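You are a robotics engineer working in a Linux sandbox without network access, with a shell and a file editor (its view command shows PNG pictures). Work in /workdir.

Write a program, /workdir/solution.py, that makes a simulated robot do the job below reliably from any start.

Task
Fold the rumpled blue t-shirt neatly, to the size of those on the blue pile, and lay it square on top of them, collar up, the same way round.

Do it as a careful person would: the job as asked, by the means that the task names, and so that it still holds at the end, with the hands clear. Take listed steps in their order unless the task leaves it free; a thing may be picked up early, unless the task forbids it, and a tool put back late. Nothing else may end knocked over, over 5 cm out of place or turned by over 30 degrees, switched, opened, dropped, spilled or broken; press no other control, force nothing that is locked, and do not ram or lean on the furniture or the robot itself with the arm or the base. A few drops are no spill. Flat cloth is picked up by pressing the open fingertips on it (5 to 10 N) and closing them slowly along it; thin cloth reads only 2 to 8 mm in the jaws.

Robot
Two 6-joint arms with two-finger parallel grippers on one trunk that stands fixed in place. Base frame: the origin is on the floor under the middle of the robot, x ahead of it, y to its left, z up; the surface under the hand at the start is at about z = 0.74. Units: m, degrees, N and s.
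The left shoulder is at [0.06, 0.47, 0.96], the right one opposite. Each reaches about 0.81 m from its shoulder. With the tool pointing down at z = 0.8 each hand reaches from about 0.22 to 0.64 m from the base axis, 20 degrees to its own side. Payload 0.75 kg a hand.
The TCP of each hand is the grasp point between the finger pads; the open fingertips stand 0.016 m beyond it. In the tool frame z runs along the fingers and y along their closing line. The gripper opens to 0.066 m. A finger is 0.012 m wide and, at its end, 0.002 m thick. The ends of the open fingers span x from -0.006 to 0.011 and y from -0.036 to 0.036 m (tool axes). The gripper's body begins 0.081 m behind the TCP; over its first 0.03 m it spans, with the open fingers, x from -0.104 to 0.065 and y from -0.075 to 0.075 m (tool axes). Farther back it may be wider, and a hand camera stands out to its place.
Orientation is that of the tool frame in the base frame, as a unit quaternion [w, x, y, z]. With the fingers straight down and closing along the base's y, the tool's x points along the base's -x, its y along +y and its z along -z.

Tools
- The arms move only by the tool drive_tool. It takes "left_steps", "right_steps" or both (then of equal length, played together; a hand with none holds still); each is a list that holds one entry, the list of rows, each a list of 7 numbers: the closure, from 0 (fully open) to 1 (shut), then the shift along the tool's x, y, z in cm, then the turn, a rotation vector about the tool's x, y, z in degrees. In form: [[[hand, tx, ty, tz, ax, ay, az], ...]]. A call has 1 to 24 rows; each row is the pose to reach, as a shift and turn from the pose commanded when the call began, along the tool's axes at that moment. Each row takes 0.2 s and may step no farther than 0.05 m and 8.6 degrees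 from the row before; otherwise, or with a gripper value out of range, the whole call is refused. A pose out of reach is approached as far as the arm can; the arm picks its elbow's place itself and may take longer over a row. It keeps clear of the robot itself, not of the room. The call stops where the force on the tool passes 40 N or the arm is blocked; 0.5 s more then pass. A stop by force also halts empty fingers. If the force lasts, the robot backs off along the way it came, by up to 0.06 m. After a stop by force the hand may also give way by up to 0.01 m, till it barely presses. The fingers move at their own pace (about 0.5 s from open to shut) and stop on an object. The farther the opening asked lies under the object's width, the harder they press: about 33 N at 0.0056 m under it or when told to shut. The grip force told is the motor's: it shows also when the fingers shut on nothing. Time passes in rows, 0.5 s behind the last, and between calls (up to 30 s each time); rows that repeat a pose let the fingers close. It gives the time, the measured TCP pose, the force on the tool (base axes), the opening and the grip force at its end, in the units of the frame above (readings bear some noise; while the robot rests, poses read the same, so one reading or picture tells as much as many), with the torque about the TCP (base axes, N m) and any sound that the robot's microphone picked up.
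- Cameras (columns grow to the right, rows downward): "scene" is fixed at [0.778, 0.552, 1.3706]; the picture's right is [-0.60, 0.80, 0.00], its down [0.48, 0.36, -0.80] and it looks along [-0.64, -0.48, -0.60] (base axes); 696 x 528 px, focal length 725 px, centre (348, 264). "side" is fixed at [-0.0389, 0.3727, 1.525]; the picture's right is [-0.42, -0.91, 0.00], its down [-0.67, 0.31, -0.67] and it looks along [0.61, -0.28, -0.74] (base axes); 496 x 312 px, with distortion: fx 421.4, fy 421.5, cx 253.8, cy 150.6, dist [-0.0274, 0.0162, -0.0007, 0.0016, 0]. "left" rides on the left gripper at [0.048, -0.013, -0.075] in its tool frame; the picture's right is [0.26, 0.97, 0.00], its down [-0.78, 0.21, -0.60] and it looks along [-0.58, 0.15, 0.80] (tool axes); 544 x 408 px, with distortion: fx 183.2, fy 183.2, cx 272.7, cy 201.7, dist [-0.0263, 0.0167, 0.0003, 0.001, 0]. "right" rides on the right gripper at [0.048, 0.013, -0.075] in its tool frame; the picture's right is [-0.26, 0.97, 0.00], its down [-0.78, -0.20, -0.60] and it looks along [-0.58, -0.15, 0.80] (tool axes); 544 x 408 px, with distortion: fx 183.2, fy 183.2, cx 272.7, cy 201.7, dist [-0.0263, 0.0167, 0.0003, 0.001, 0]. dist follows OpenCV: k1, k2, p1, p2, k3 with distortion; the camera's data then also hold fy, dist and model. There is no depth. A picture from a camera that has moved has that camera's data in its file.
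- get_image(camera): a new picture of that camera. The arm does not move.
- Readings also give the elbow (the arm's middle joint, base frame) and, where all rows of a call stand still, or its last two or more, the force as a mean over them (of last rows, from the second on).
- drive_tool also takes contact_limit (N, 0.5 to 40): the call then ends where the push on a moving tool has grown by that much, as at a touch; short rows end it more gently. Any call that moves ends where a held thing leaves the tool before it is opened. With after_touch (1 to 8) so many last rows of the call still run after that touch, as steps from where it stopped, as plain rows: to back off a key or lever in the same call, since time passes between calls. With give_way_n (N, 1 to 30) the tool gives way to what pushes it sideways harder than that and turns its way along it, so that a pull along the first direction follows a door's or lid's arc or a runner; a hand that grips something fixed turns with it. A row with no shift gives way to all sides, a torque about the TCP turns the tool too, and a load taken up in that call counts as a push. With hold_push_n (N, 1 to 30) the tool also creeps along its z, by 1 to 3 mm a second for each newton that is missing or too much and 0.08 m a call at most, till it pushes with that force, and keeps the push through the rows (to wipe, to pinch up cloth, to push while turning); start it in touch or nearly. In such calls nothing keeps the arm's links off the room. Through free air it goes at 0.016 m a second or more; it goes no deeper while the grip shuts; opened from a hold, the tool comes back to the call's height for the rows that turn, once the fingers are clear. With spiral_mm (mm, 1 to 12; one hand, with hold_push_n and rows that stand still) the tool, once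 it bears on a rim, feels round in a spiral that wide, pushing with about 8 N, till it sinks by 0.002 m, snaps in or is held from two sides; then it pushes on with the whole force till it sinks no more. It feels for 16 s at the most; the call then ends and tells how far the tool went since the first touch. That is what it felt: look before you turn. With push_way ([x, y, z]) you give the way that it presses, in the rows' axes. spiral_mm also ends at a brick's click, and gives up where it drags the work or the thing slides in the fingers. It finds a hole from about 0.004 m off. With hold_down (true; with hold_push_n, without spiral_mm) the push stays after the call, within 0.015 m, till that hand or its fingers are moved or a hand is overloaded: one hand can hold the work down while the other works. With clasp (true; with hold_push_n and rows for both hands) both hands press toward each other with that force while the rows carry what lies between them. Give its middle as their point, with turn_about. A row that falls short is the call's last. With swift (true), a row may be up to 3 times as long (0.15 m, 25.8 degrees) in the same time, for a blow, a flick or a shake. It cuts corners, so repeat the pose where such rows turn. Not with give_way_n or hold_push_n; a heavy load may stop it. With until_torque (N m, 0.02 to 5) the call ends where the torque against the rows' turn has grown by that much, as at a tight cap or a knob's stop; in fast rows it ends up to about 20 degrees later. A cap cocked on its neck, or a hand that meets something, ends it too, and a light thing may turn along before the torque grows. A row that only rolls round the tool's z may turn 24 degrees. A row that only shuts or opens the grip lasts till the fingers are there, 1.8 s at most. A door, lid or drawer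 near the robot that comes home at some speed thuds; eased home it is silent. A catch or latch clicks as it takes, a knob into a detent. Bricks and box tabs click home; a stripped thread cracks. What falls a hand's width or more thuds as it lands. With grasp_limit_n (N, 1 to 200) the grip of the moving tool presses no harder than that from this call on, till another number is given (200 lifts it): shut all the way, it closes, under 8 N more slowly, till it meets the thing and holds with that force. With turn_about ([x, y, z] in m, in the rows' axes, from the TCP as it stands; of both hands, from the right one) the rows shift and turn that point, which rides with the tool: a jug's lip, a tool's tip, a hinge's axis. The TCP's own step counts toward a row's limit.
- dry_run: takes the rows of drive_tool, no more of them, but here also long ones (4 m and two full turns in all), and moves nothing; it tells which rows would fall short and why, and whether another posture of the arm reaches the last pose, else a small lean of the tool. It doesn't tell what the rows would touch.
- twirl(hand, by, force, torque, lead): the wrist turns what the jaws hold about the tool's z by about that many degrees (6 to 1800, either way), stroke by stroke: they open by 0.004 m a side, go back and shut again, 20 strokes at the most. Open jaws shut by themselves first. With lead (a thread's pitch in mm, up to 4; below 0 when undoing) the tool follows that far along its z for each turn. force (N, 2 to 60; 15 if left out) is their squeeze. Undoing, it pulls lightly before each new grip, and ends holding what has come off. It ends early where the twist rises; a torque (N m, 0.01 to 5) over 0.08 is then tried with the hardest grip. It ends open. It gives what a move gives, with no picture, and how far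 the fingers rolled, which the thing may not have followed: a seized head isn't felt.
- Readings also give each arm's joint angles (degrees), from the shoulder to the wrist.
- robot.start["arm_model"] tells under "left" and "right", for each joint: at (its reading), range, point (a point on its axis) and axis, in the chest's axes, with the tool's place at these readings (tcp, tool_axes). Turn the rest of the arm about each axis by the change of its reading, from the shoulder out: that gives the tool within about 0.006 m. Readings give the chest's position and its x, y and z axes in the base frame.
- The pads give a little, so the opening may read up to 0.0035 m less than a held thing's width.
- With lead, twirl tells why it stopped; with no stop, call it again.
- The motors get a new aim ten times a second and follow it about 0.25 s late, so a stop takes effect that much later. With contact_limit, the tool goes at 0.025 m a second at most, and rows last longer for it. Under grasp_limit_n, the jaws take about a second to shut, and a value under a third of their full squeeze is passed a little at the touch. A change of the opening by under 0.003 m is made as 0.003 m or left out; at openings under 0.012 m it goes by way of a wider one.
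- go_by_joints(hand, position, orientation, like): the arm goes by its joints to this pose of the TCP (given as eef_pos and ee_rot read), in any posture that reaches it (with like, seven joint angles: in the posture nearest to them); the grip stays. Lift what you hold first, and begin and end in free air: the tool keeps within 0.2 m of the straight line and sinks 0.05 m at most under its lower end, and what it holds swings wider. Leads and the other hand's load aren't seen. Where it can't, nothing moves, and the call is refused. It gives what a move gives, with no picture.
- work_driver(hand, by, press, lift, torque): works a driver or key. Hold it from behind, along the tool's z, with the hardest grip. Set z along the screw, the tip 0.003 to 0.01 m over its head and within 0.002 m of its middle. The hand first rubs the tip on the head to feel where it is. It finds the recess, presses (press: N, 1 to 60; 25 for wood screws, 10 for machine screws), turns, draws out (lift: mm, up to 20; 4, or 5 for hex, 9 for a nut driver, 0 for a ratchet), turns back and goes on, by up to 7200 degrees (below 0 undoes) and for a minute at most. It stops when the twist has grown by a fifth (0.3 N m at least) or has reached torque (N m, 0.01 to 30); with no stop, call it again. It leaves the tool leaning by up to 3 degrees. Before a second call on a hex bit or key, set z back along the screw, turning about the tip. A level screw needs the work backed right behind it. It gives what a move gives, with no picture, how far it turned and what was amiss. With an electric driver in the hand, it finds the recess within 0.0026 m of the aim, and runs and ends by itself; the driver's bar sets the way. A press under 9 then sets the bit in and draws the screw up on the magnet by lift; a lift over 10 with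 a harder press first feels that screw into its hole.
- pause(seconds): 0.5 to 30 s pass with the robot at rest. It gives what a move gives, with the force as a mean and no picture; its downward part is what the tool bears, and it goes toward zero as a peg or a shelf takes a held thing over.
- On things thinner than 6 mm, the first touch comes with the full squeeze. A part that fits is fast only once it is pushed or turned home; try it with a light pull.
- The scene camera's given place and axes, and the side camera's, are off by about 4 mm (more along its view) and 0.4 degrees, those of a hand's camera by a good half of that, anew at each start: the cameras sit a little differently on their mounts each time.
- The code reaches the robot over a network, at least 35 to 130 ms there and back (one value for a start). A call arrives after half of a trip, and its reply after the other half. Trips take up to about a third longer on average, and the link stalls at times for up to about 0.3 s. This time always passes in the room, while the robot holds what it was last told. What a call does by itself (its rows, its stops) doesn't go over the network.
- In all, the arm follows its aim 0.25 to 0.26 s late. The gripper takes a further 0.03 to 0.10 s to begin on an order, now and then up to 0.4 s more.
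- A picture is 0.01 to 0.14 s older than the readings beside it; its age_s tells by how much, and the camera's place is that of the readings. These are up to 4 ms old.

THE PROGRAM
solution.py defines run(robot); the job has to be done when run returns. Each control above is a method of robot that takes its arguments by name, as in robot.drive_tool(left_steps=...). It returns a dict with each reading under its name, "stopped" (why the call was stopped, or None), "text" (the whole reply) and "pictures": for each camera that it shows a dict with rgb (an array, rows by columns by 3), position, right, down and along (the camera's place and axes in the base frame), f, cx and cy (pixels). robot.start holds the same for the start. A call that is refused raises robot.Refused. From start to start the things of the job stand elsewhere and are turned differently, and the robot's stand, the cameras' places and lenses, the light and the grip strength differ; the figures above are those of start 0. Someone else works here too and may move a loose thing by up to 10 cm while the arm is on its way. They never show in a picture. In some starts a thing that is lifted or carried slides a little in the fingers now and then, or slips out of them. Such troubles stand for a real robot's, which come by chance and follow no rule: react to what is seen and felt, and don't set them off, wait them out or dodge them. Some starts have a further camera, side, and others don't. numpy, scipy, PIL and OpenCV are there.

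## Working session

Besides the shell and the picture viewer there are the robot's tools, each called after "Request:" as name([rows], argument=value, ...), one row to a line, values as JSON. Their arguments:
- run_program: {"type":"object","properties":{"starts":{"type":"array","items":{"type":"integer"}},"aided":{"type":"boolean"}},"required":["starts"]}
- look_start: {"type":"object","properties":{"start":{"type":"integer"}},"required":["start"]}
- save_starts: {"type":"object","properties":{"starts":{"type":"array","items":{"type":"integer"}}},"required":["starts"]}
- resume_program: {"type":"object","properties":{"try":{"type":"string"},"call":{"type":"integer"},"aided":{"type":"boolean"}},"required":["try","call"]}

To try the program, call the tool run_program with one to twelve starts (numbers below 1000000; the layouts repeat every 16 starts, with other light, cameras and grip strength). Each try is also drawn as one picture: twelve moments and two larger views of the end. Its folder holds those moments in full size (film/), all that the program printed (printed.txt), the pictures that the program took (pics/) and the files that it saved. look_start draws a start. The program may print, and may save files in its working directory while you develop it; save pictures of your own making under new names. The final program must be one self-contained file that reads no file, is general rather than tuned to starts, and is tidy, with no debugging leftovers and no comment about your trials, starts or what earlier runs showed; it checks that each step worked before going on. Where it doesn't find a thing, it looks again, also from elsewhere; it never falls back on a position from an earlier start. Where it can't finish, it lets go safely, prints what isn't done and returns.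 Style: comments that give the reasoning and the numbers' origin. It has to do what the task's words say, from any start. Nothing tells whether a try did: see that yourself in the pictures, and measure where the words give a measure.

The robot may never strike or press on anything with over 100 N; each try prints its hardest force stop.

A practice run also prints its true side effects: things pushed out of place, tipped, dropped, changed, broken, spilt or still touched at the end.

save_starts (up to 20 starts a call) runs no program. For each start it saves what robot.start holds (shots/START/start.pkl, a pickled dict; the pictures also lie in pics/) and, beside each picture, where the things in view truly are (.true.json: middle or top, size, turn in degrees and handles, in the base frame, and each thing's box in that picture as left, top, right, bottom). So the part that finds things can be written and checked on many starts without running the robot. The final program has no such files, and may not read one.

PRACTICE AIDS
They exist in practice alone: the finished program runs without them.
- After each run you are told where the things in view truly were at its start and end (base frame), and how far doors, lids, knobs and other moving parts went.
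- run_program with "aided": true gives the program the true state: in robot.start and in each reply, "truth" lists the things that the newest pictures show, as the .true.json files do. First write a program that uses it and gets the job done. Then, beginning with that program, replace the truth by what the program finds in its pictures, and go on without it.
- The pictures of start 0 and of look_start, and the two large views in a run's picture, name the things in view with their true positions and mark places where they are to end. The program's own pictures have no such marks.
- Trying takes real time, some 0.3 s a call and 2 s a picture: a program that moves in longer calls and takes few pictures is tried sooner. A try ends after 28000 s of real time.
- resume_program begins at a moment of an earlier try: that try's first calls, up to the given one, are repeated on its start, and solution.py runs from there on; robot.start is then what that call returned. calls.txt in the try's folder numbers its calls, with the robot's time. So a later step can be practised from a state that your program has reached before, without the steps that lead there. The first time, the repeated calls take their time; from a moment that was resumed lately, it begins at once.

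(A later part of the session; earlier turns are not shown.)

View /workdir/dev/v.png

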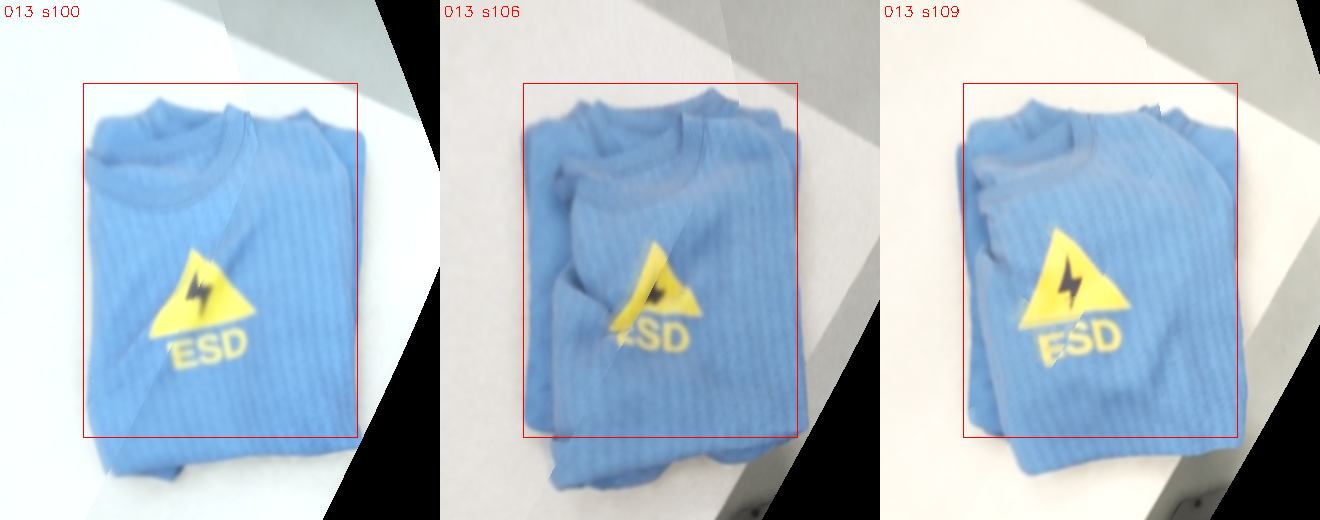

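```bash
cd /workdir; ls; ls dev; cat dev/build.sh; wc -l dev/*.py; cat dev/e11.py
```

```text
dev
pics
runs
shots
solution.py
start0
build.sh
e1.py
e10.py
e11.py
e2.py
e3.py
e4.py
e5.py
e6.py
e7.py
e8.py
e9.py
ev.py
ev2.py
ev3.py
feat.py
fin.py
geo.py
grip0.py
laid.py
last.py
lib0.py
lib1.py
lib2.py
lib3.py
m0.png
m1.png
m2.png
m3.png
mock.py
mont.py
mos.py
multi.py
pile.py
push.py
push2.py
pz.py
sc.py
see.py
seq.py
shape.py
sheet.py
t1.py
tab.py
tv.py
v.png
v2.png
zoom.py
cd /workdir/dev; cat lib3.py see.py shape.py feat.py push.py push2.py $1 > ../solution.py
    23 dev/e1.py
   221 dev/e10.py
   213 dev/e11.py
    22 dev/e2.py
    26 dev/e3.py
    42 dev/e4.py
   155 dev/e5.py
   186 dev/e6.py
   143 dev/e7.py
    22 dev/e8.py
   202 dev/e9.py
    39 dev/ev.py
    27 dev/ev2.py
     7 dev/ev3.py
    53 dev/feat.py
    19 dev/fin.py
    27 dev/geo.py
    14 dev/grip0.py
    23 dev/laid.py
    11 dev/last.py
    68 dev/lib0.py
   131 dev/lib1.py
   144 dev/lib2.py
   146 dev/lib3.py
    41 dev/mock.py
    24 dev/mont.py
    15 dev/mos.py
    10 dev/multi.py
    12 dev/pile.py
    81 dev/push.py
    51 dev/push2.py
    14 dev/pz.py
    15 dev/sc.py
   168 dev/see.py
    17 dev/seq.py
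    81 dev/shape.py
    12 dev/sheet.py
    33 dev/t1.py
    18 dev/tab.py
    11 dev/tv.py
    17 dev/zoom.py
  2584 total


def release(b, away):
    b.move(name='release', n=1, **{h: [(None, None, 0.6), (b.cmd[h][0] + [*away[h], 0.09], None, 0.6)] for h in away})


def survey(b, table):
    views = b.look()
    if 'MOCK' not in globals():
        calibrate(views, table)
    return views


def shirt_mask(views, table, pile, z):
    x, y = grid()
    own = spin(np.stack([x, y], -1) - pile.centre, -pile.angle)
    clear = (np.abs(own) > [0.19, 0.152]).any(-1)
    return patches((mosaic(views, z) * on_table(table) > 0.5) & clear)[0]


def spread_out(b, table, marks, P):
    yaw, hem, lobe, cuff = marks
    x0 = table[0, -1]
    spot = hem - 0.002 * unit(yaw) - 0.006 * unit(yaw + 90)
    b.pinch(left=(spot, yaw, 0.05), right=(lobe + P['along'] * (cuff - lobe), yaw - 10, 0.05))
    pl, pr = b.pose('left')[0], b.pose('right')[0]
    yr = 0.0
    b.move(left=[(pl + [0, 0, 0.1], yaw), ([0.38, yr + 0.53, 1.05], 0), ([0.33, yr + 0.53, 1.34], 0), ([x0 - 0.03, yr + 0.58, 1.34], 0)],
           right=[(pr + [0, 0, 0.1], yaw - 10), ([0.38, yr, 1.07], 0), ([0.33, yr, 1.37], 0), ([x0 - 0.03, yr, 1.37], 0)])
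    yl = yr + 0.575
    xm = 0.06 + np.sqrt(0.78 ** 2 - (yr + 0.47) ** 2)
    neck = x0 + 0.31
    zr = 0.917 + (neck - xm + 0.247) / 0.79
    hem = min(neck + 0.23, 0.775)
    say('neck', neck, 'xm', xm, 'zr', zr)
    b.move(left=[([x0 - 0.03, yl, 1.09], 0), ([x0 + 0.18, yl, 0.93], 0), ([hem - 0.07, yl, 0.85], 0)],
           right=[([x0 - 0.03, yr, 1.12], 0), ([x0 + 0.2, yr, max(0.97, zr - 0.02)], 0), ([xm - 0.015, yr, zr], 0)])
    b.move(step=0.03, left=([hem, yl - 0.01, 0.775], 0), right=([xm - 0.005, yr, 0.95], 0))
    release(b, {'left': [-0.01, 0.02]})


def near_shoulder(b, table, pile, P):
    views = []
    for tip, R in (([0.40, 0.33, 1.13], ori(-15)), ([0.36, 0.16, 1.08], ori(-30, 5))):
        b.move(name='look', left=[([*b.cmd['left'][0][:2], max(0.9, b.cmd['left'][0][2])], None, 1), (tip, R, 1)])
        views.append(View(b.pic('left')[0], b.last['left_eef_pos']))
    b.pic('scene')
    if 'MOCK' in globals():
        return np.array([table[0, -1] + 0.07, -0.01]), 0
    calibrate(views, table)
    rim = outline(shirt_mask(views, table, pile, 0.744))
    rim = rim[rim[:, 0] < table[0, -1] + 0.22]
    end = rim[:, 1].max()
    side = border(rim, unit(90), unit(180), end - 0.36, end - 0.05)
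    yaw = np.degrees(np.arctan(side[0]))
    origin = np.array([-side[1], 0])
    own = spin(rim - origin, -yaw)
    for depth in np.arange(0.25 - P['uL'], 0.12, 0.005):
        spot = origin + spin(np.array([depth, own[np.abs(own[:, 0] - depth) < 0.004, 1].min() + 0.01]), yaw)
        if spot[0] > max(0.27, table[0, -1] + 0.018):
            break
    say('shoulder', spot, yaw, 'u', 0.25 - depth)
    P['uL'] = 0.25 - depth
    return spot, yaw


def fold_in_half(b, table, spot, yaw, P):
    x0 = table[0, -1]
    b.pinch(left=(spot, yaw + 15, 0.045))
    yc = 0.185
    wide = {'left': yc + P['uL'], 'right': yc - P['uR']}
    fold = x0 + 0.06
    hang, upper = 0.60, P['upper']
    hem = fold + hang - upper - 0.035
    H = hang + 0.04
    b.move(left=[([*spot, 0.82], yaw), ([0.28, 0.10, 1.10], -30), ([0.36, wide['left'] - 0.08, 1.33], -65), ([0.50, wide['left'], ZT + H], -90)],
           right=[(None, None), ([0.60, -0.03, 1.15], -30), ([0.54, wide['right'] + 0.02, 1.33], -65), ([0.50, wide['right'], ZT + H], -90)])

    def run(poses, **k):
        b.move(**{h: [([x, wide[h], ZT + z], -90) for x, z in poses] for h in SH}, **k)
    run([(hem - 0.01, H)], step=0.015)
    b.pic('scene')
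    run([(hem - 0.045, hang - 0.03), (fold - 0.035, upper + 0.02)], step=0.03)
    b.pic('scene')
    run([(fold - 0.035, upper - 0.005), (fold + 0.1, upper - 0.08), (fold + upper - 0.06, 0.09), (fold + upper, 0.025)], step=0.03)
    say('half: fold', fold, 'hem', hem, 'upper', upper, 'yc', yc)
    release(b, {h: [0.02, 0] for h in SH})
    b.move(**{h: ([0.45, wide[h], 1.0], -30) for h in SH})


class Pack:
    def __init__(self, mask):
        self.rim = rim = outline(mask)
        near = rim[rim[:, 0] < rim[:, 0].min() + 0.09]
        line = border(near, unit(90), unit(180), near[:, 1].min() + 0.04, near[:, 1].max() - 0.04)
        self.yaw = np.degrees(np.arctan(line[0]))
        self.origin = np.array([-line[1], 0])
        self.own = own = spin(rim - self.origin, -self.yaw)
        band = own[np.abs(own[:, 0] - 0.04) < 0.015, 1]
        self.right, self.left = band.min(), band.max()
        self.middle = (self.left + self.right) / 2
        self.length = own[np.abs(own[:, 1] - self.middle) < 0.12, 0].max()
        say('pack', round(self.yaw, 1), self.at(0, self.right).round(3), self.at(0, self.left).round(3), 'width', round(self.left - self.right, 3), 'length', round(self.length, 3))

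    def at(self, up, left):
        return self.origin + spin(np.array([up, left]), self.yaw)

    def foot(self, left):
        return self.own[np.abs(self.own[:, 1] - left) < 0.008, 0].min()


def see_pack(b, table, pile, fake_x):
    if 'MOCK' in globals():
        b.look()
        return Pack(fake((fake_x + 0.178, 0.17), 0, 0.5, 0.355))
    return Pack(shirt_mask(survey(b, table), table, pile, 0.746))


def shake_out(b, table, K, P):
    side = {'left': 1, 'right': -1}
    spots = {h: K.at(K.foot(K.middle + 0.21 * side[h]) + P['delta'], K.middle + 0.21 * side[h]) for h in SH}
    b.pinch(**{h: (spots[h], K.yaw - 90 * side[h], P['gap']) for h in SH})
    foot = max(0.28, table[0, -1] + 0.012)
    yc = 0.16
    mid = (spots['left'] + spots['right']) / 2

    def pose(h, x, y, z):
        return [x, y + side[h] * (0.21 + P['taut']), ZT + z], -90 * side[h]
    b.move(step=0.035, **{h: [([*spots[h], ZT + 0.05], None), pose(h, mid[0] + 0.12, mid[1], 0.27), pose(h, foot + 0.30, yc, 0.43), pose(h, foot + 0.37, yc, 0.42)] for h in SH})
    b.r.pause(seconds=0.8)
    b.pic('scene', 'side', 'left', 'right')
    b.move(step=0.025, **{h: [pose(h, foot + 0.37, yc, 0.385), pose(h, foot + 0.31, yc, 0.335), pose(h, foot + 0.02, yc, 0.05), pose(h, foot + 0.005, yc, 0.018)] for h in SH})
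    release(b, {h: [0, 0] for h in SH})


def lay_on_pile(b, table, pile, K, P):
    line = K.middle - 0.137
    spot = K.at(0.66 - K.length - P['inside'], line)
    b.pinch(force=P['force'], slow=P['slow'], right=(spot, K.yaw + 28, 0.066))
    b.pic('right')
    foot = K.at(K.foot(line) + 0.008, line)
    b.pinch(left=(foot, ori(K.yaw - 90, 12), 0.045))
    held = {'left': foot, 'right': spot}
    span = np.linalg.norm(foot - spot) + 0.004
    ups = {'left': 0.008 - K.length / 2, 'right': 0.008 - K.length / 2 + span}
    yaws = {'left': -90, 'right': 0}
    pleat = {'left': 0.005, 'right': 0.025}
    top = 0.78
    say('span', span)

    def pose(h, w, z, lean=0):
        way = np.array([max(0.137 - w, 0) * (z < 0.3), -z])
        w, z = [w, z] + pleat[h] * way / np.linalg.norm(way)
        tip = [*pile.at(ups[h], w), top + z]
        return tip, fit(h, tip, ori(pile.angle + yaws[h], lean * (h == 'right'), pile.angle + 90))

    def air(h, x, y, z, psi):
        tip = [*(np.array([x, y]) + (0.5 if h == 'right' else -0.5) * span * unit(psi)), z - pleat[h]]
        return tip, fit(h, tip, ori(psi + yaws[h]))
    mid = (foot + spot) / 2
    b.move(step=0.03, **{h: [([*held[h], 0.79], None), air(h, mid[0], mid[1] + 0.01, 1.03, K.yaw)] for h in SH})
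    b.pic('scene', 'side', 'left', 'right')
    b.move(step=0.03, **{h: [air(h, mid[0], mid[1] + 0.03, 1.15, K.yaw - 10), air(h, 0.42, -0.03, 1.32, -30)] for h in SH})
    w = lambda z: 0.137 - (z - 0.255) + P['lead']
    b.move(step=0.025, turn=5, **{h: [pose(h, w(0.52), 0.545)] for h in SH})
    b.r.pause(seconds=1.0)
    b.pic('scene', 'side', 'left', 'right')
    b.move(step=0.025, **{h: [pose(h, w(0.51), 0.50), pose(h, 0.165, 0.227 + P['lead'] - 0.015)] for h in SH})
    b.pic('scene', 'side', 'left', 'right')
    way = [[(0.11, 0.19, 0), (0.02, 0.10, 10), (-0.07, 0.05, 20)], [(0.10, 0.22, 0), (0.0, 0.14, 10), (-0.08, 0.07, 20)]][P['path']]
    b.move(step=0.025, **{h: [pose(h, *p) for p in way + [(P['end'], 0.025, 30)]] for h in SH})
    b.pic('left', 'right', 'side')
    away = -pile.left
    b.move(name='release', n=[1, 2, 1], **{h: [(None, None, 0.55), (b.cmd[h][0] + [*(0.02 * away), 0.02], None, 0.55), (b.cmd[h][0] + [*(0.02 * away), 0.12], None, 0.55)] for h in SH})
    b.move(left=([0.38, 0.05, 1.02], ori(-40, 10, -40), 1), right=([0.42, -0.3, 1.02], ori(-30), 1))


def run(robot):
    b = Bot(robot)
    L = layout(b.truth)
    n = {1: 0, 10: 1, 12: 2, 13: 3, 4: 4, 0: 5}.get(L, L)
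    P = dict(along=0.25, uL=0.24, uR=(0.285, 0.275)[n % 2], upper=0.27, delta=(0.008, 0.02, 0.008)[n % 3], gap=(0.045, 0.045, 0.03)[n % 3], taut=(0.002, 0.007)[n % 2],
             inside=0.04, force=6, slow=(8, 4)[n % 2], lead=(0.03, 0.045)[n // 3 % 2], path=n % 2, end=-0.132, psi=-68)
    say('layout', L, P)
    table = {}
    mock = 'MOCK' in globals()
    if mock:
        table, looks = MOCK(L)
        views = (b.look(), looks[0])[1]
    else:
        views = survey(b, table)
    home = pile = first_pile(find_pile(views, table))
    say('table', table, 'pile', pile.centre, pile.angle)
    spread_out(b, table, rumpled_marks(shirt_mask(views, table, pile, 0.748)), P)
    fold_in_half(b, table, *near_shoulder(b, table, pile, P), P)
    x0 = table[0, -1]
    K = see_pack(b, table, pile, x0 + 0.06)
    if not 0.24 < K.length < 0.45 or K.left - K.right < 0.42:
        return
    shake_out(b, table, K, P)
    K = see_pack(b, table, pile, max(0.275, x0 + 0.01))
    if not 0.3 < K.length < 0.45 or K.left - K.right < 0.42:
        return
    pile = move_pile(b, table, pile, np.array([0.46 + 0.4 * (x0 - 0.24), -0.31]), P['psi'], -0.09, (0.022, 8))
    if abs(pile.angle - P['psi']) > 20:
        return
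    K = see_pack(b, table, pile, max(0.275, x0 + 0.01))
    lay_on_pile(b, table, pile, K, P)
    say('laid on', pile.centre, pile.angle)
    pile = see_pile(b, table, pile, 0.78)
    b.pic('side', 'scene')
    move_pile(b, table, pile, home.centre, home.angle, 0.3, (0.02, 8), 0.78)
    b.look()
```

```bash
cd /workdir; cat dev/lib3.py
```

```text
import numpy as np, cv2, time, json, pickle
from scipy.spatial.transform import Rotation as Rot
_F=None
def say(*a):
    open('dbg.txt','a').write(' '.join(map(str,a))+'\n')
SH={'left':np.array([0.06,0.47,0.96]),'right':np.array([0.06,-0.47,0.96])}
DOWN=np.array([[-1,0,0],[0,1,0],[0,0,-1.]])
ZT=0.74
def q2R(q): return Rot.from_quat([q[1],q[2],q[3],q[0]]).as_matrix()
def R2q(R):
    q=Rot.from_matrix(R).as_quat(); return [float(q[3]),float(q[0]),float(q[1]),float(q[2])]
def rv(v): return Rot.from_rotvec(np.radians(v)).as_matrix()
def logR(R): return np.degrees(Rot.from_matrix(R).as_rotvec())
def ori(yaw=0,lean=0,toward=None):
    t=np.radians(yaw if toward is None else toward)
    return rv(lean*np.array([np.sin(t),-np.cos(t),0]))@rv([0,0,yaw])@DOWN
def azim(h,p): return float(np.degrees(np.arctan2(p[1]-SH[h][1],p[0]-SH[h][0])))
def slack(h,tip,R):
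    """>0 reachable; in degrees-ish"""
    d=np.array(tip)-0.216*R[:,2]-SH[h]; r=np.hypot(d[0],d[1]); D=np.linalg.norm(d)
    if D>0.6: return (0.6-D)*500
    a=np.arccos((0.306**2+D*D-0.09)/(2*0.306*D)); up=np.arctan2(r,d[2])-a
    e=0.306*np.array([np.sin(up)*d[0]/r,np.sin(up)*d[1]/r,np.cos(up)]); f=(d-e)/0.3
    pitch=np.degrees(np.arccos(np.clip(f@R[:,2],-1,1)))
    return min((0.6-D)*500,81.3-np.degrees(up),126-pitch)
def auto(h,tip,yaw,flat=False,lo=0,need=6):
    best=None; az=azim(h,tip)
    tw=az if not flat else (yaw if np.cos(np.radians(az-yaw))>0 else yaw+180)
    for l in np.arange(lo,48 if flat else 110,1.):
        R=ori(yaw,l,tw); s=slack(h,tip,R)
        if s>=need: return R
        if best is None or s>best[0]: best=(s,R)
    if best[0]<0: say('   !! reach',h,np.round(tip,3),round(best[0],1))
    return best[1]
def fit(h,tip,R,need=5):
    t=np.radians(azim(h,tip)); ax=np.array([np.sin(t),-np.cos(t),0])
    c=[rv(l*ax)@R for l in range(0,110)]; sl=[min(need,slack(h,tip,x)) for x in c]
    return c[int(np.argmax(sl))]
class Bot:
    def __init__(s,robot):
        s.r=robot; s.last=robot.start; s.log=[]; s.grip={h:(0. if s.last[h+'_gripper_width']>0.06 else 1. if s.last[h+'_grasp_force']>10 else 1-s.last[h+'_gripper_width']/0.066) for h in SH}
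        s.cmd={h:s.pose(h) for h in SH}; s.t0=time.time(); s.n=0; s.yaw={h:0. for h in SH}; s.truth=None; s.see(s.last)
    def see(s,rep):
        for t in rep.get('truth',[]):
            if t['name']=='blue t-shirt': s.truth=t
    def pose(s,h):
        R=q2R(s.last[h+'_ee_rot']); return np.array(s.last[h+'_eef_pos'],float)+0.016*R[:,2],R
    def note(s,name,rep,v=True):
        s.n+=1
        if 'left_eef_pos' in rep: s.last=rep
        s.log.append((s.n,name,{k:v for k,v in rep.items() if k!='pictures'},{h:(s.cmd[h][0].copy(),s.cmd[h][1].copy()) for h in SH}))
        pickle.dump(s.log,open('log.pkl','wb'))
        if v:
            o=f"[{s.n} {name} t={rep.get('t')} real={time.time()-s.t0:.0f}] {(rep.get('stopped') or '')[:70]}"
            for h in SH:
                p,R=s.pose(h)
                o+=f"\n    {h[0]} {p.round(3)} off {((p-s.cmd[h][0])*1000).round(0)} F{np.round(s.last[h+'_contact_force'])} w{s.last[h+'_gripper_width']} "+' '.join(v[:80] for k,v in rep.items() if k.startswith(h+' hand'))
            say(o)
        return rep
    def joints(s,h,p,R,**k):
        rep=s.r.go_by_joints(hand=h,position=[float(x) for x in np.array(p)-0.016*R[:,2]],orientation=R2q(R),**k); s.cmd[h]=(np.array(p,float),R)
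        return s.note('joints',rep)
    def rows(s,paths,name='rows',again=True,**k):
        n=max(len(v) for v in paths.values())
        for i in range(0,n,24):
            a={}
            for h,v in paths.items():
                p0,R0=s.cmd[h]; seg=v[i:i+24]
                w=min(seg,key=lambda r:slack(h,r[0],r[1]))
                if slack(h,w[0],w[1])<1.5: say('   !! slack',name,h,np.round(w[0],3),round(slack(h,w[0],w[1]),1))
                a[h+'_steps']=[[[float(np.clip(g,0,1)),*map(float,R0.T@(np.array(p)-0.016*R[:,2]-p0+0.016*R0[:,2])*100),*map(float,logR(R0.T@R))] for p,R,g in seg]]
                s.cmd[h]=(np.array(seg[-1][0],float),seg[-1][1]); s.grip[h]=seg[-1][2]
            rep=s.note(name,s.r.drive_tool(**a,**k))
            if rep['stopped'] or any(k.startswith(h+' hand') for k in rep for h in SH):
                for h in paths: s.cmd[h]=s.pose(h)
                if rep['stopped']: break
                if again and 'hold_push_n' not in k:
                    say('   again'); last={h:v[min(i+23,len(v)-1)] for h,v in paths.items()}
                    s.rows(s.plan(last),name+'*',again=False)
                if any(np.linalg.norm(s.cmd[h][0]-v[min(i+23,len(v)-1)][0])>1e-6 for h,v in paths.items()): break
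        return rep
    def plan(s,tg,step=0.04,turn=8,n=1,cur=None):
        """tg: hand -> list of (tip,R or yaw,grip); None keeps"""
        tg={h:(v if isinstance(v,list) else [v]) for h,v in tg.items()}
        cur=cur or {h:(*s.cmd[h],s.grip[h]) for h in tg}; paths={h:[] for h in tg}
        for i in range(len(next(iter(tg.values())))):
            nx={}
            for h in tg:
                w=tg[h][i]; p=cur[h][0] if w[0] is None else np.array(w[0],float)
                R=(cur[h][1] if w[0] is None else fit(h,p,cur[h][1])) if len(w)<2 or w[1] is None else auto(h,p,w[1]) if np.isscalar(w[1]) else w[1]
                nx[h]=(p,R,w[2] if len(w)>2 else cur[h][2])
            st=step[i] if isinstance(step,list) else step; nn=n[i] if isinstance(n,list) else n
            m=max([nn]+[int(np.ceil(max(np.linalg.norm(nx[h][0]-cur[h][0])/st,np.linalg.norm(logR(cur[h][1].T@nx[h][1]))/turn))) for h in tg])
            for h in tg:
                d=logR(cur[h][1].T@nx[h][1])
                for j in range(1,m+1):
                    u=j/m; paths[h].append((cur[h][0]+(nx[h][0]-cur[h][0])*u,cur[h][1]@rv(d*u),cur[h][2]+(nx[h][2]-cur[h][2])*u))
            cur=nx
        return paths
    def move(s,step=0.045,turn=8,name='move',n=1,kw={},**tg):
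        return s.rows(s.plan(tg,step,turn,n),name,**kw)
    def pic(s,*cams):
        out=[]
        for c in cams:
            try: rep=s.r.get_image(camera=c)
            except s.r.Refused: continue
            s.note('pic '+c,rep,False); out.append(rep['pictures'][c]); s.see(rep)
        t=s.truth
        if t: say('   pic',s.n,cams,t['own_corners'],t['neck'],t['lies_open'],t['top_z'],{k:v for k,v in t.items() if k not in('name','centre','corners','top_z','own_corners','lies_open','neck','box')})
        return out
    def pinch(s,z=ZT,force=6,hover=0.05,slow=2,**tg):
        """tg: hand=(xy,yaw or R,gap)"""
        R={h:auto(h,[*v[0][:2],z-0.015],v[1],True,need=3) if np.isscalar(v[1]) else v[1] for h,v in tg.items()}
        P={h:np.array([*v[0][:2],z]) for h,v in tg.items()}; G={h:1-v[2]/0.066 for h,v in tg.items()}
        say('   pinch',{h:(P[h].round(3).tolist(),round(np.degrees(np.arccos(min(1,-R[h][2,2]))))) for h in tg})
        s.move(name='over',step=[0.045,0.025],**{h:[(P[h]+[0,0,hover+0.04],R[h],G[h]),(P[h]+[0,0,hover-0.01],R[h],G[h])] for h in tg})
        e={h:np.clip(s.pose(h)[0]-s.cmd[h][0],-0.03,0.03) for h in tg}
        s.move(name='down',step=0.02,**{h:[(P[h]-e[h]+[0,0,0.006],R[h],G[h])] for h in tg})
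        s.pic(*tg)
        way=np.mean([R[h].T@[0,0,-1] for h in tg],0); way/=np.linalg.norm(way)
        s.move(name='shut',n=[5+int(force>8)*4,slow],kw=dict(hold_push_n=force,push_way=[float(x) for x in way]),**{h:[(None,None,G[h]),(None,None,1)] for h in tg})
        for h in tg:
            s.cmd[h]=(np.array([*s.cmd[h][0][:2],s.pose(h)[0][2]-0.014]),R[h])
        if s.last['stopped']:
            s.move(name='shut2',**{h:(None,None,1) for h in tg})
    def look(s,fixed=False,k=(0,1),hands=('left','right')):
        out=[]
        for n,i in enumerate(k):
            w={h:[(q[0],ori(q[1],q[2],q[3]),1)] for h,q in zip(('left','right'),LOOKS[i])}
            if n==0:
                for h in w:
                    p=np.array([*s.cmd[h][0][:2],max(s.cmd[h][0][2],0.88)])
                    w[h].insert(0,(p,None,s.grip[h]))
            s.move(name='look',**w)
            if n==0:
                for h in SH: s.cmd[h]=(s.pose(h)[0]+[0,0,0.008],s.cmd[h][1])
            out+=[View(p,s.last[h+'_eef_pos']) for h,p in zip(hands,s.pic(*hands))]
        if fixed: s.pic('side','scene')
        return out
LOOKS=[(([0.36,0.33,1.13],-15,0,0),([0.36,-0.14,1.10],15,5,50)),(([0.45,0.30,1.20],-15,20,0),([0.45,-0.14,1.18],15,24,25))]
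def frame0(t):
    a,b=np.array([0.5,0.479]),np.array([0.412,-0.069]); A,B=np.array(t['own_corners'][1][:2]),np.array(t['own_corners'][2][:2])
    ang=np.arctan2(*(B-A)[::-1])-np.arctan2(*(b-a)[::-1]); M=np.array([[np.cos(ang),-np.sin(ang)],[np.sin(ang),np.cos(ang)]])
    return (lambda p:A+M@(np.array(p)-a)),np.degrees(ang)
LAY={(0.421,0.17):0,(0.511,0.127):1,(0.435,0.129):2,(0.518,0.148):3,(0.484,0.123):4,(0.469,0.175):5,(0.425,0.115):6,(0.508,0.148):7,(0.431,0.142):8,(0.49,0.09):9,(0.526,0.106):10,(0.498,0.093):11,(0.527,0.095):12,(0.513,0.12):13,(0.515,0.119):14,(0.491,0.186):15}
def layout(t): return LAY[min(LAY,key=lambda k:np.hypot(k[0]-t['centre'][0],k[1]-t['centre'][1]))]
```

```bash
cd /workdir; cat dev/see.py dev/shape.py
```

```text
import numpy as np, cv2
from scipy import ndimage
from scipy.optimize import least_squares
from scipy.spatial.transform import Rotation

TABLE_Z = 0.74
CELL = 0.002
GRID_X = np.arange(0.10, 1.00, CELL)
GRID_Y = np.arange(-0.64, 0.80, CELL)


def turn(rotvec_deg):
    return Rotation.from_rotvec(np.radians(rotvec_deg)).as_matrix()


class View:
    """One picture with its camera, sorted into blue, yellow and hidden pixels."""

    def __init__(self, picture, pivot=None):
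        self.rgb = cv2.GaussianBlur(picture['rgb'].astype(np.float32), (0, 0), 0.8) + 1
        self.place = np.array(picture['position'], float)
        self.axes = np.array([picture['right'], picture['down'], picture['along']], float).T
        self.lens = np.array([[picture['f'], 0, picture['cx']],
                              [0, picture.get('fy', picture['f']), picture['cy']], [0, 0, 1]], float)
        self.dist = np.array(picture.get('dist', [0] * 5), float)
        self.pivot = self.place if pivot is None else np.array(pivot, float)
        self.on_hand = pivot is not None
        self.error = np.zeros(3)
        self.sort_pixels()

    def pose(self, error=None):
        fix = turn(self.error if error is None else error)
        return self.pivot + fix @ (self.place - self.pivot), fix @ self.axes

    def rays(self, pixels):
        flat = cv2.undistortPoints(np.array(pixels, np.float64).reshape(-1, 1, 2), self.lens, self.dist)[:, 0]
        return np.c_[flat, np.ones(len(flat))]

    def on_plane(self, rays, z, error=None):
        place, axes = self.pose(error)
        way = rays @ axes.T
        return place[:2] + way[:, :2] * ((z - place[2]) / np.minimum(way[:, 2], -1e-3))[:, None]

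    def project(self, points):
        place, axes = self.pose()
        q = (np.asarray(points, float) - place) @ axes
        x, y = (q[..., i] / np.maximum(q[..., 2], 1e-6) for i in (0, 1))
        r2 = np.minimum(x * x + y * y, 5)
        k1, k2, p1, p2, k3 = self.dist
        k = 1 + r2 * (k1 + r2 * (k2 + r2 * k3))
        u = (x * k + 2 * p1 * x * y + p2 * (r2 + 2 * x * x)) * self.lens[0, 0] + self.lens[0, 2]
        v = (y * k + p1 * (r2 + 2 * y * y) + 2 * p2 * x * y) * self.lens[1, 1] + self.lens[1, 2]
        return np.where((r2 < 5)[..., None], np.stack([u, v], -1), -99).astype(np.float32)

    def sample(self, image, points):
        pixels = self.project(points)
        return cv2.remap(image.astype(np.float32), pixels[..., 0], pixels[..., 1], cv2.INTER_LINEAR)

    def sort_pixels(self):
        x, y = np.meshgrid(np.arange(0.3, 0.85, 0.01), np.arange(-0.45, 0.55, 0.01))
        seen = self.sample(self.rgb, np.stack([x, y, np.full_like(x, TABLE_Z)], -1)).reshape(-1, 3)
        seen = seen[seen.min(1) > 0.5]
        seen = seen if len(seen) else self.rgb.reshape(-1, 3)
        level = seen.min(1)
        self.white = np.median(seen[level >= 0.85 * np.percentile(level, 95)], 0)
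        red, green, blue = np.moveaxis(self.rgb / self.white, -1, 0)
        self.light = (red + green + blue) / 3
        self.blueness = (blue - red) / (blue + red)
        self.yellow = ((red - blue) / (red + blue) > 0.15) & (green > 0.6)
        self.hidden = np.zeros(red.shape, bool)
        if self.on_hand:
            dark = (blue < 0.42) & ((self.blueness < 0.22) | (blue < 0.2))
            dark = ndimage.binary_opening(dark, np.ones((5, 5)))
            u, v = np.meshgrid(np.arange(red.shape[1]), np.arange(red.shape[0]))
            side = np.abs(u - self.lens[0, 2]) / self.lens[0, 0]
            down = (v - self.lens[1, 2]) / self.lens[1, 1]
            dark &= down > np.maximum(-0.32 + 0.2 * side, 2.0 * (side - 0.95))
            self.hidden = ndimage.binary_dilation(np.maximum.accumulate(dark, 0), iterations=4)
        self.cloth = ((self.blueness > 0.15) | self.yellow) & ~self.hidden

    def table_edges(self):
        """Rays to the pixels on each straight table edge: {(axis, outward sign): rays}."""
        level = np.log(cv2.GaussianBlur(self.light, (0, 0), 1.0))
        du, dv = (cv2.Sobel(level, cv2.CV_32F, *d) / 8 for d in ((1, 0), (0, 1)))
        slope = np.hypot(du, dv)
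        taken = ndimage.binary_dilation(self.cloth, iterations=4) | self.hidden
        plain = (np.abs(self.blueness) < 0.08) & (self.light > 0.6) & ~taken
        limit = max(0.008, 3.5 * np.median(slope[plain & (self.light > 0.85)]))
        labels, _ = ndimage.label(ndimage.binary_opening(plain & (slope < limit), np.ones((3, 3))))
        x, y = np.meshgrid(np.arange(0.38, 0.8, 0.01), np.arange(-0.4, 0.5, 0.01))
        u, v = self.project(np.stack([x, y, np.full_like(x, TABLE_Z)], -1)).reshape(-1, 2).astype(int).T
        inside = (u >= 0) & (v >= 0) & (u < level.shape[1]) & (v < level.shape[0])
        votes = np.bincount(labels[v[inside], u[inside]], minlength=1)
        top = np.isin(labels, [i for i in np.nonzero(votes >= 8)[0] if i])
        v, u = np.nonzero((slope > limit) & ~taken & ndimage.binary_dilation(top, iterations=7))
        pixels = np.c_[u, v].astype(float)
        inward = np.c_[du[v, u], dv[v, u]] / slope[v, u][:, None]
        at = lambda image, step: ndimage.map_coordinates(image, (pixels + step * inward)[:, ::-1].T, order=1)
        ahead, here, behind = at(slope, 1), slope[v, u], at(slope, -1)
        keep = (here > ahead) & (here >= behind) & (np.maximum(at(top * 1.0, 5), at(top * 1.0, 8)) > 0.5)
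        pixels = pixels + inward * (0.5 * (ahead - behind) / np.maximum(2 * here - ahead - behind, 1e-9))[:, None]
        pixels, inward = pixels[keep], inward[keep]
        if len(pixels) < 30:
            return {}
        rays = self.rays(pixels)
        spot = self.on_plane(rays, TABLE_Z)
        along = self.on_plane(self.rays(pixels + inward[:, ::-1] * [1, -1]), TABLE_Z) - spot
        normal = along[:, ::-1] * [1, -1] / (np.linalg.norm(along, axis=1)[:, None] + 1e-9)
        normal *= np.sign(np.sum(normal * (spot - self.on_plane(self.rays(pixels + inward), TABLE_Z)), 1))[:, None]
        edges, rng = {}, np.random.default_rng(0)
        for axis, sign, low, high in ((0, -1, 0.1, 0.42), (0, 1, 0.72, 1.3), (1, -1, -0.95, -0.35), (1, 1, 0.45, 1.0)):
            chosen = (sign * normal[:, axis] > 0.9) & (spot[:, axis] > low) & (spot[:, axis] < high)
            if chosen.sum() < 30:
                continue
            r = rays[chosen]
            lines = np.cross(*r[rng.integers(len(r), size=(2, 300))])
            lines /= np.linalg.norm(lines[:, :2], axis=1)[:, None] + 1e-12
            near = (np.abs(lines @ r.T) * self.lens[0, 0] < 0.8) & (np.abs(lines).sum(1) > 0.5)[:, None]
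            best = near[np.argmax(near.sum(1))]
            if best.sum() >= 30:
                edges[axis, sign] = r[best]
        return edges


def calibrate(views, table):
    """Turns each view so that the table's edges come out square; refines `table` where it is empty."""
    edges = [view.table_edges() for view in views]
    sides = sorted({side for found in edges for side in found} - set(table))

    def misfit(values, index, side):
        view, rays = views[index], edges[index][side][::3]
        where = table[side] if side in table else values[3 * len(views) + sides.index(side)]
        place, axes = view.pose(values[3 * index:3 * index + 3])
        point = np.array([where, where, TABLE_Z]) - place
        line = np.cross(point, np.eye(3)[1 - side[0]]) @ axes
        return rays @ line / np.linalg.norm(line[:2]) * view.lens[0, 0]

    pairs = [(i, side) for i, found in enumerate(edges) for side in found]
    values = np.r_[np.zeros(3 * len(views)),
                   [np.median(np.concatenate([v.on_plane(e[side], TABLE_Z)[:, side[0]]
                                              for v, e in zip(views, edges) if side in e])) for side in sides]]
    spread = np.repeat([3.0 if view.on_hand else 0.1 for view in views], 3)
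    while True:
        fit = least_squares(lambda x: np.concatenate([x[:len(spread)] / spread] + [misfit(x, *p) for p in pairs]),
                            values, loss='soft_l1')
        rms = [np.sqrt(np.mean(misfit(fit.x, *p) ** 2)) for p in pairs]
        if not pairs or max(rms) < 3:
            break
        pairs.pop(int(np.argmax(rms)))
    for i, view in enumerate(views):
        view.error = fit.x[3 * i:3 * i + 3]
        view.edges = {side: (len(edges[i][side]), round(r, 1)) for (k, side), r in zip(pairs, rms) if k == i}
        view.all_edges = edges[i]
    table.update(zip(sides, fit.x[3 * len(views):]))


def mosaic(views, z, what='cloth'):
    x, y = np.meshgrid(GRID_X, GRID_Y, indexing='ij')
    points = np.stack([x, y, np.full_like(x, z)], -1)
    total, weight = 0, 1e-9
    for view in views:
        way = points - view.pose()[0]
        valid = view.sample(~view.hidden, points) > 0.99
        w = valid * (way[..., 2] ** 2 / np.sum(way ** 2, -1)) ** 3 * np.clip(ndimage.distance_transform_edt(valid) / 10, 0, 1)
        image = view.sample(getattr(view, what), points)
        w = w[..., None] if image.ndim == 3 else w
        total, weight = total + w * image, weight + w
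    return total / weight


def unit(degrees):
    return np.array([np.cos(np.radians(degrees)), np.sin(np.radians(degrees))])


def heading(vector):
    return float(np.degrees(np.arctan2(vector[1], vector[0])))


def cells(mask):
    i, j = np.nonzero(mask)
    return np.c_[GRID_X[i], GRID_Y[j]]


def outline(mask):
    contours, _ = cv2.findContours(mask.astype(np.uint8), cv2.RETR_EXTERNAL, cv2.CHAIN_APPROX_NONE)
    j, i = max(contours, key=cv2.contourArea)[:, 0].T
    return np.c_[GRID_X[i], GRID_Y[j]]


def patches(mask, least=0.02):
    labels, count = ndimage.label(ndimage.binary_fill_holes(ndimage.binary_opening(mask, iterations=2)))
    sizes = np.bincount(labels.ravel()) * CELL ** 2
    return [labels == i for i in np.argsort(-sizes) if i and sizes[i] > least]


def extreme(points, way):
    reach = points @ way
    return points[reach > reach.max() - 0.002].mean(0)


def border(points, along, out, start, end):
    """Straight line out = slope * along + offset through the outermost points between start and end."""
    a, o = points @ along, points @ out
    steps = np.arange(start, end, 0.005)
    rim = np.array([(s, o[np.abs(a - s) < 0.003].max()) for s in steps if (np.abs(a - s) < 0.003).any()])
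    i, j = np.triu_indices(len(rim), len(rim) // 3)
    slope = np.median((rim[j, 1] - rim[i, 1]) / (rim[j, 0] - rim[i, 0]))
    return np.array([slope, np.median(rim[:, 1] - slope * rim[:, 0])])


class Oblong:
    """A folded shirt's outline; `up` points to the collar, `left` to the left of that."""

    def __init__(self, mask, guess):
        self.points = outline(mask)
        self.area = mask.sum() * CELL ** 2
        angle = cv2.minAreaRect(self.points.astype(np.float32))[2]
        self.angle = guess + (angle - guess + 45) % 90 - 45
        for _ in range(2):
            self.fit()
            self.angle += np.degrees(self.left_edge[0] - self.right_edge[0]) / 2
        self.fit()

    def fit(self):
        self.up, self.left = unit(self.angle), unit(self.angle + 90)
        a, b = self.points @ self.up, self.points @ self.left
        start, end = a.min() + 0.04, a.max() - 0.06
        self.left_edge = border(self.points, self.up, self.left, start, end)
        self.right_edge = border(self.points, self.up, -self.left, start, end)
        self.foot_edge = border(self.points, self.left, -self.up, b.min() + 0.04, b.max() - 0.04)
        half = (start + end) / 2
        left, right = np.polyval(self.left_edge, half), -np.polyval(self.right_edge, half)
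        self.width, self.axis = left - right, (left + right) / 2
        self.foot = -np.polyval(self.foot_edge, self.axis)
        self.length = a.max() - self.foot
        self.centre = self.at(self.length / 2, 0)

    def at(self, up, left):
        return (self.foot + up) * self.up + (self.axis + left) * self.left

    def side(self, sign, up):
        """The point of the left (+1) or right (-1) edge that far from the foot."""
        near = self.points[np.abs(self.points @ self.up - self.foot - up) < 0.012]
        return self.at(up, sign * (near @ self.left * sign).max() - self.axis)


def on_table(table, beyond=0.01):
    x, y = np.meshgrid(GRID_X, GRID_Y, indexing='ij')
    return (x > table[0, -1] - beyond) & (x < table[0, 1] - 0.03) & (y > table[1, -1] - beyond) & (y < table[1, 1] + beyond)
```

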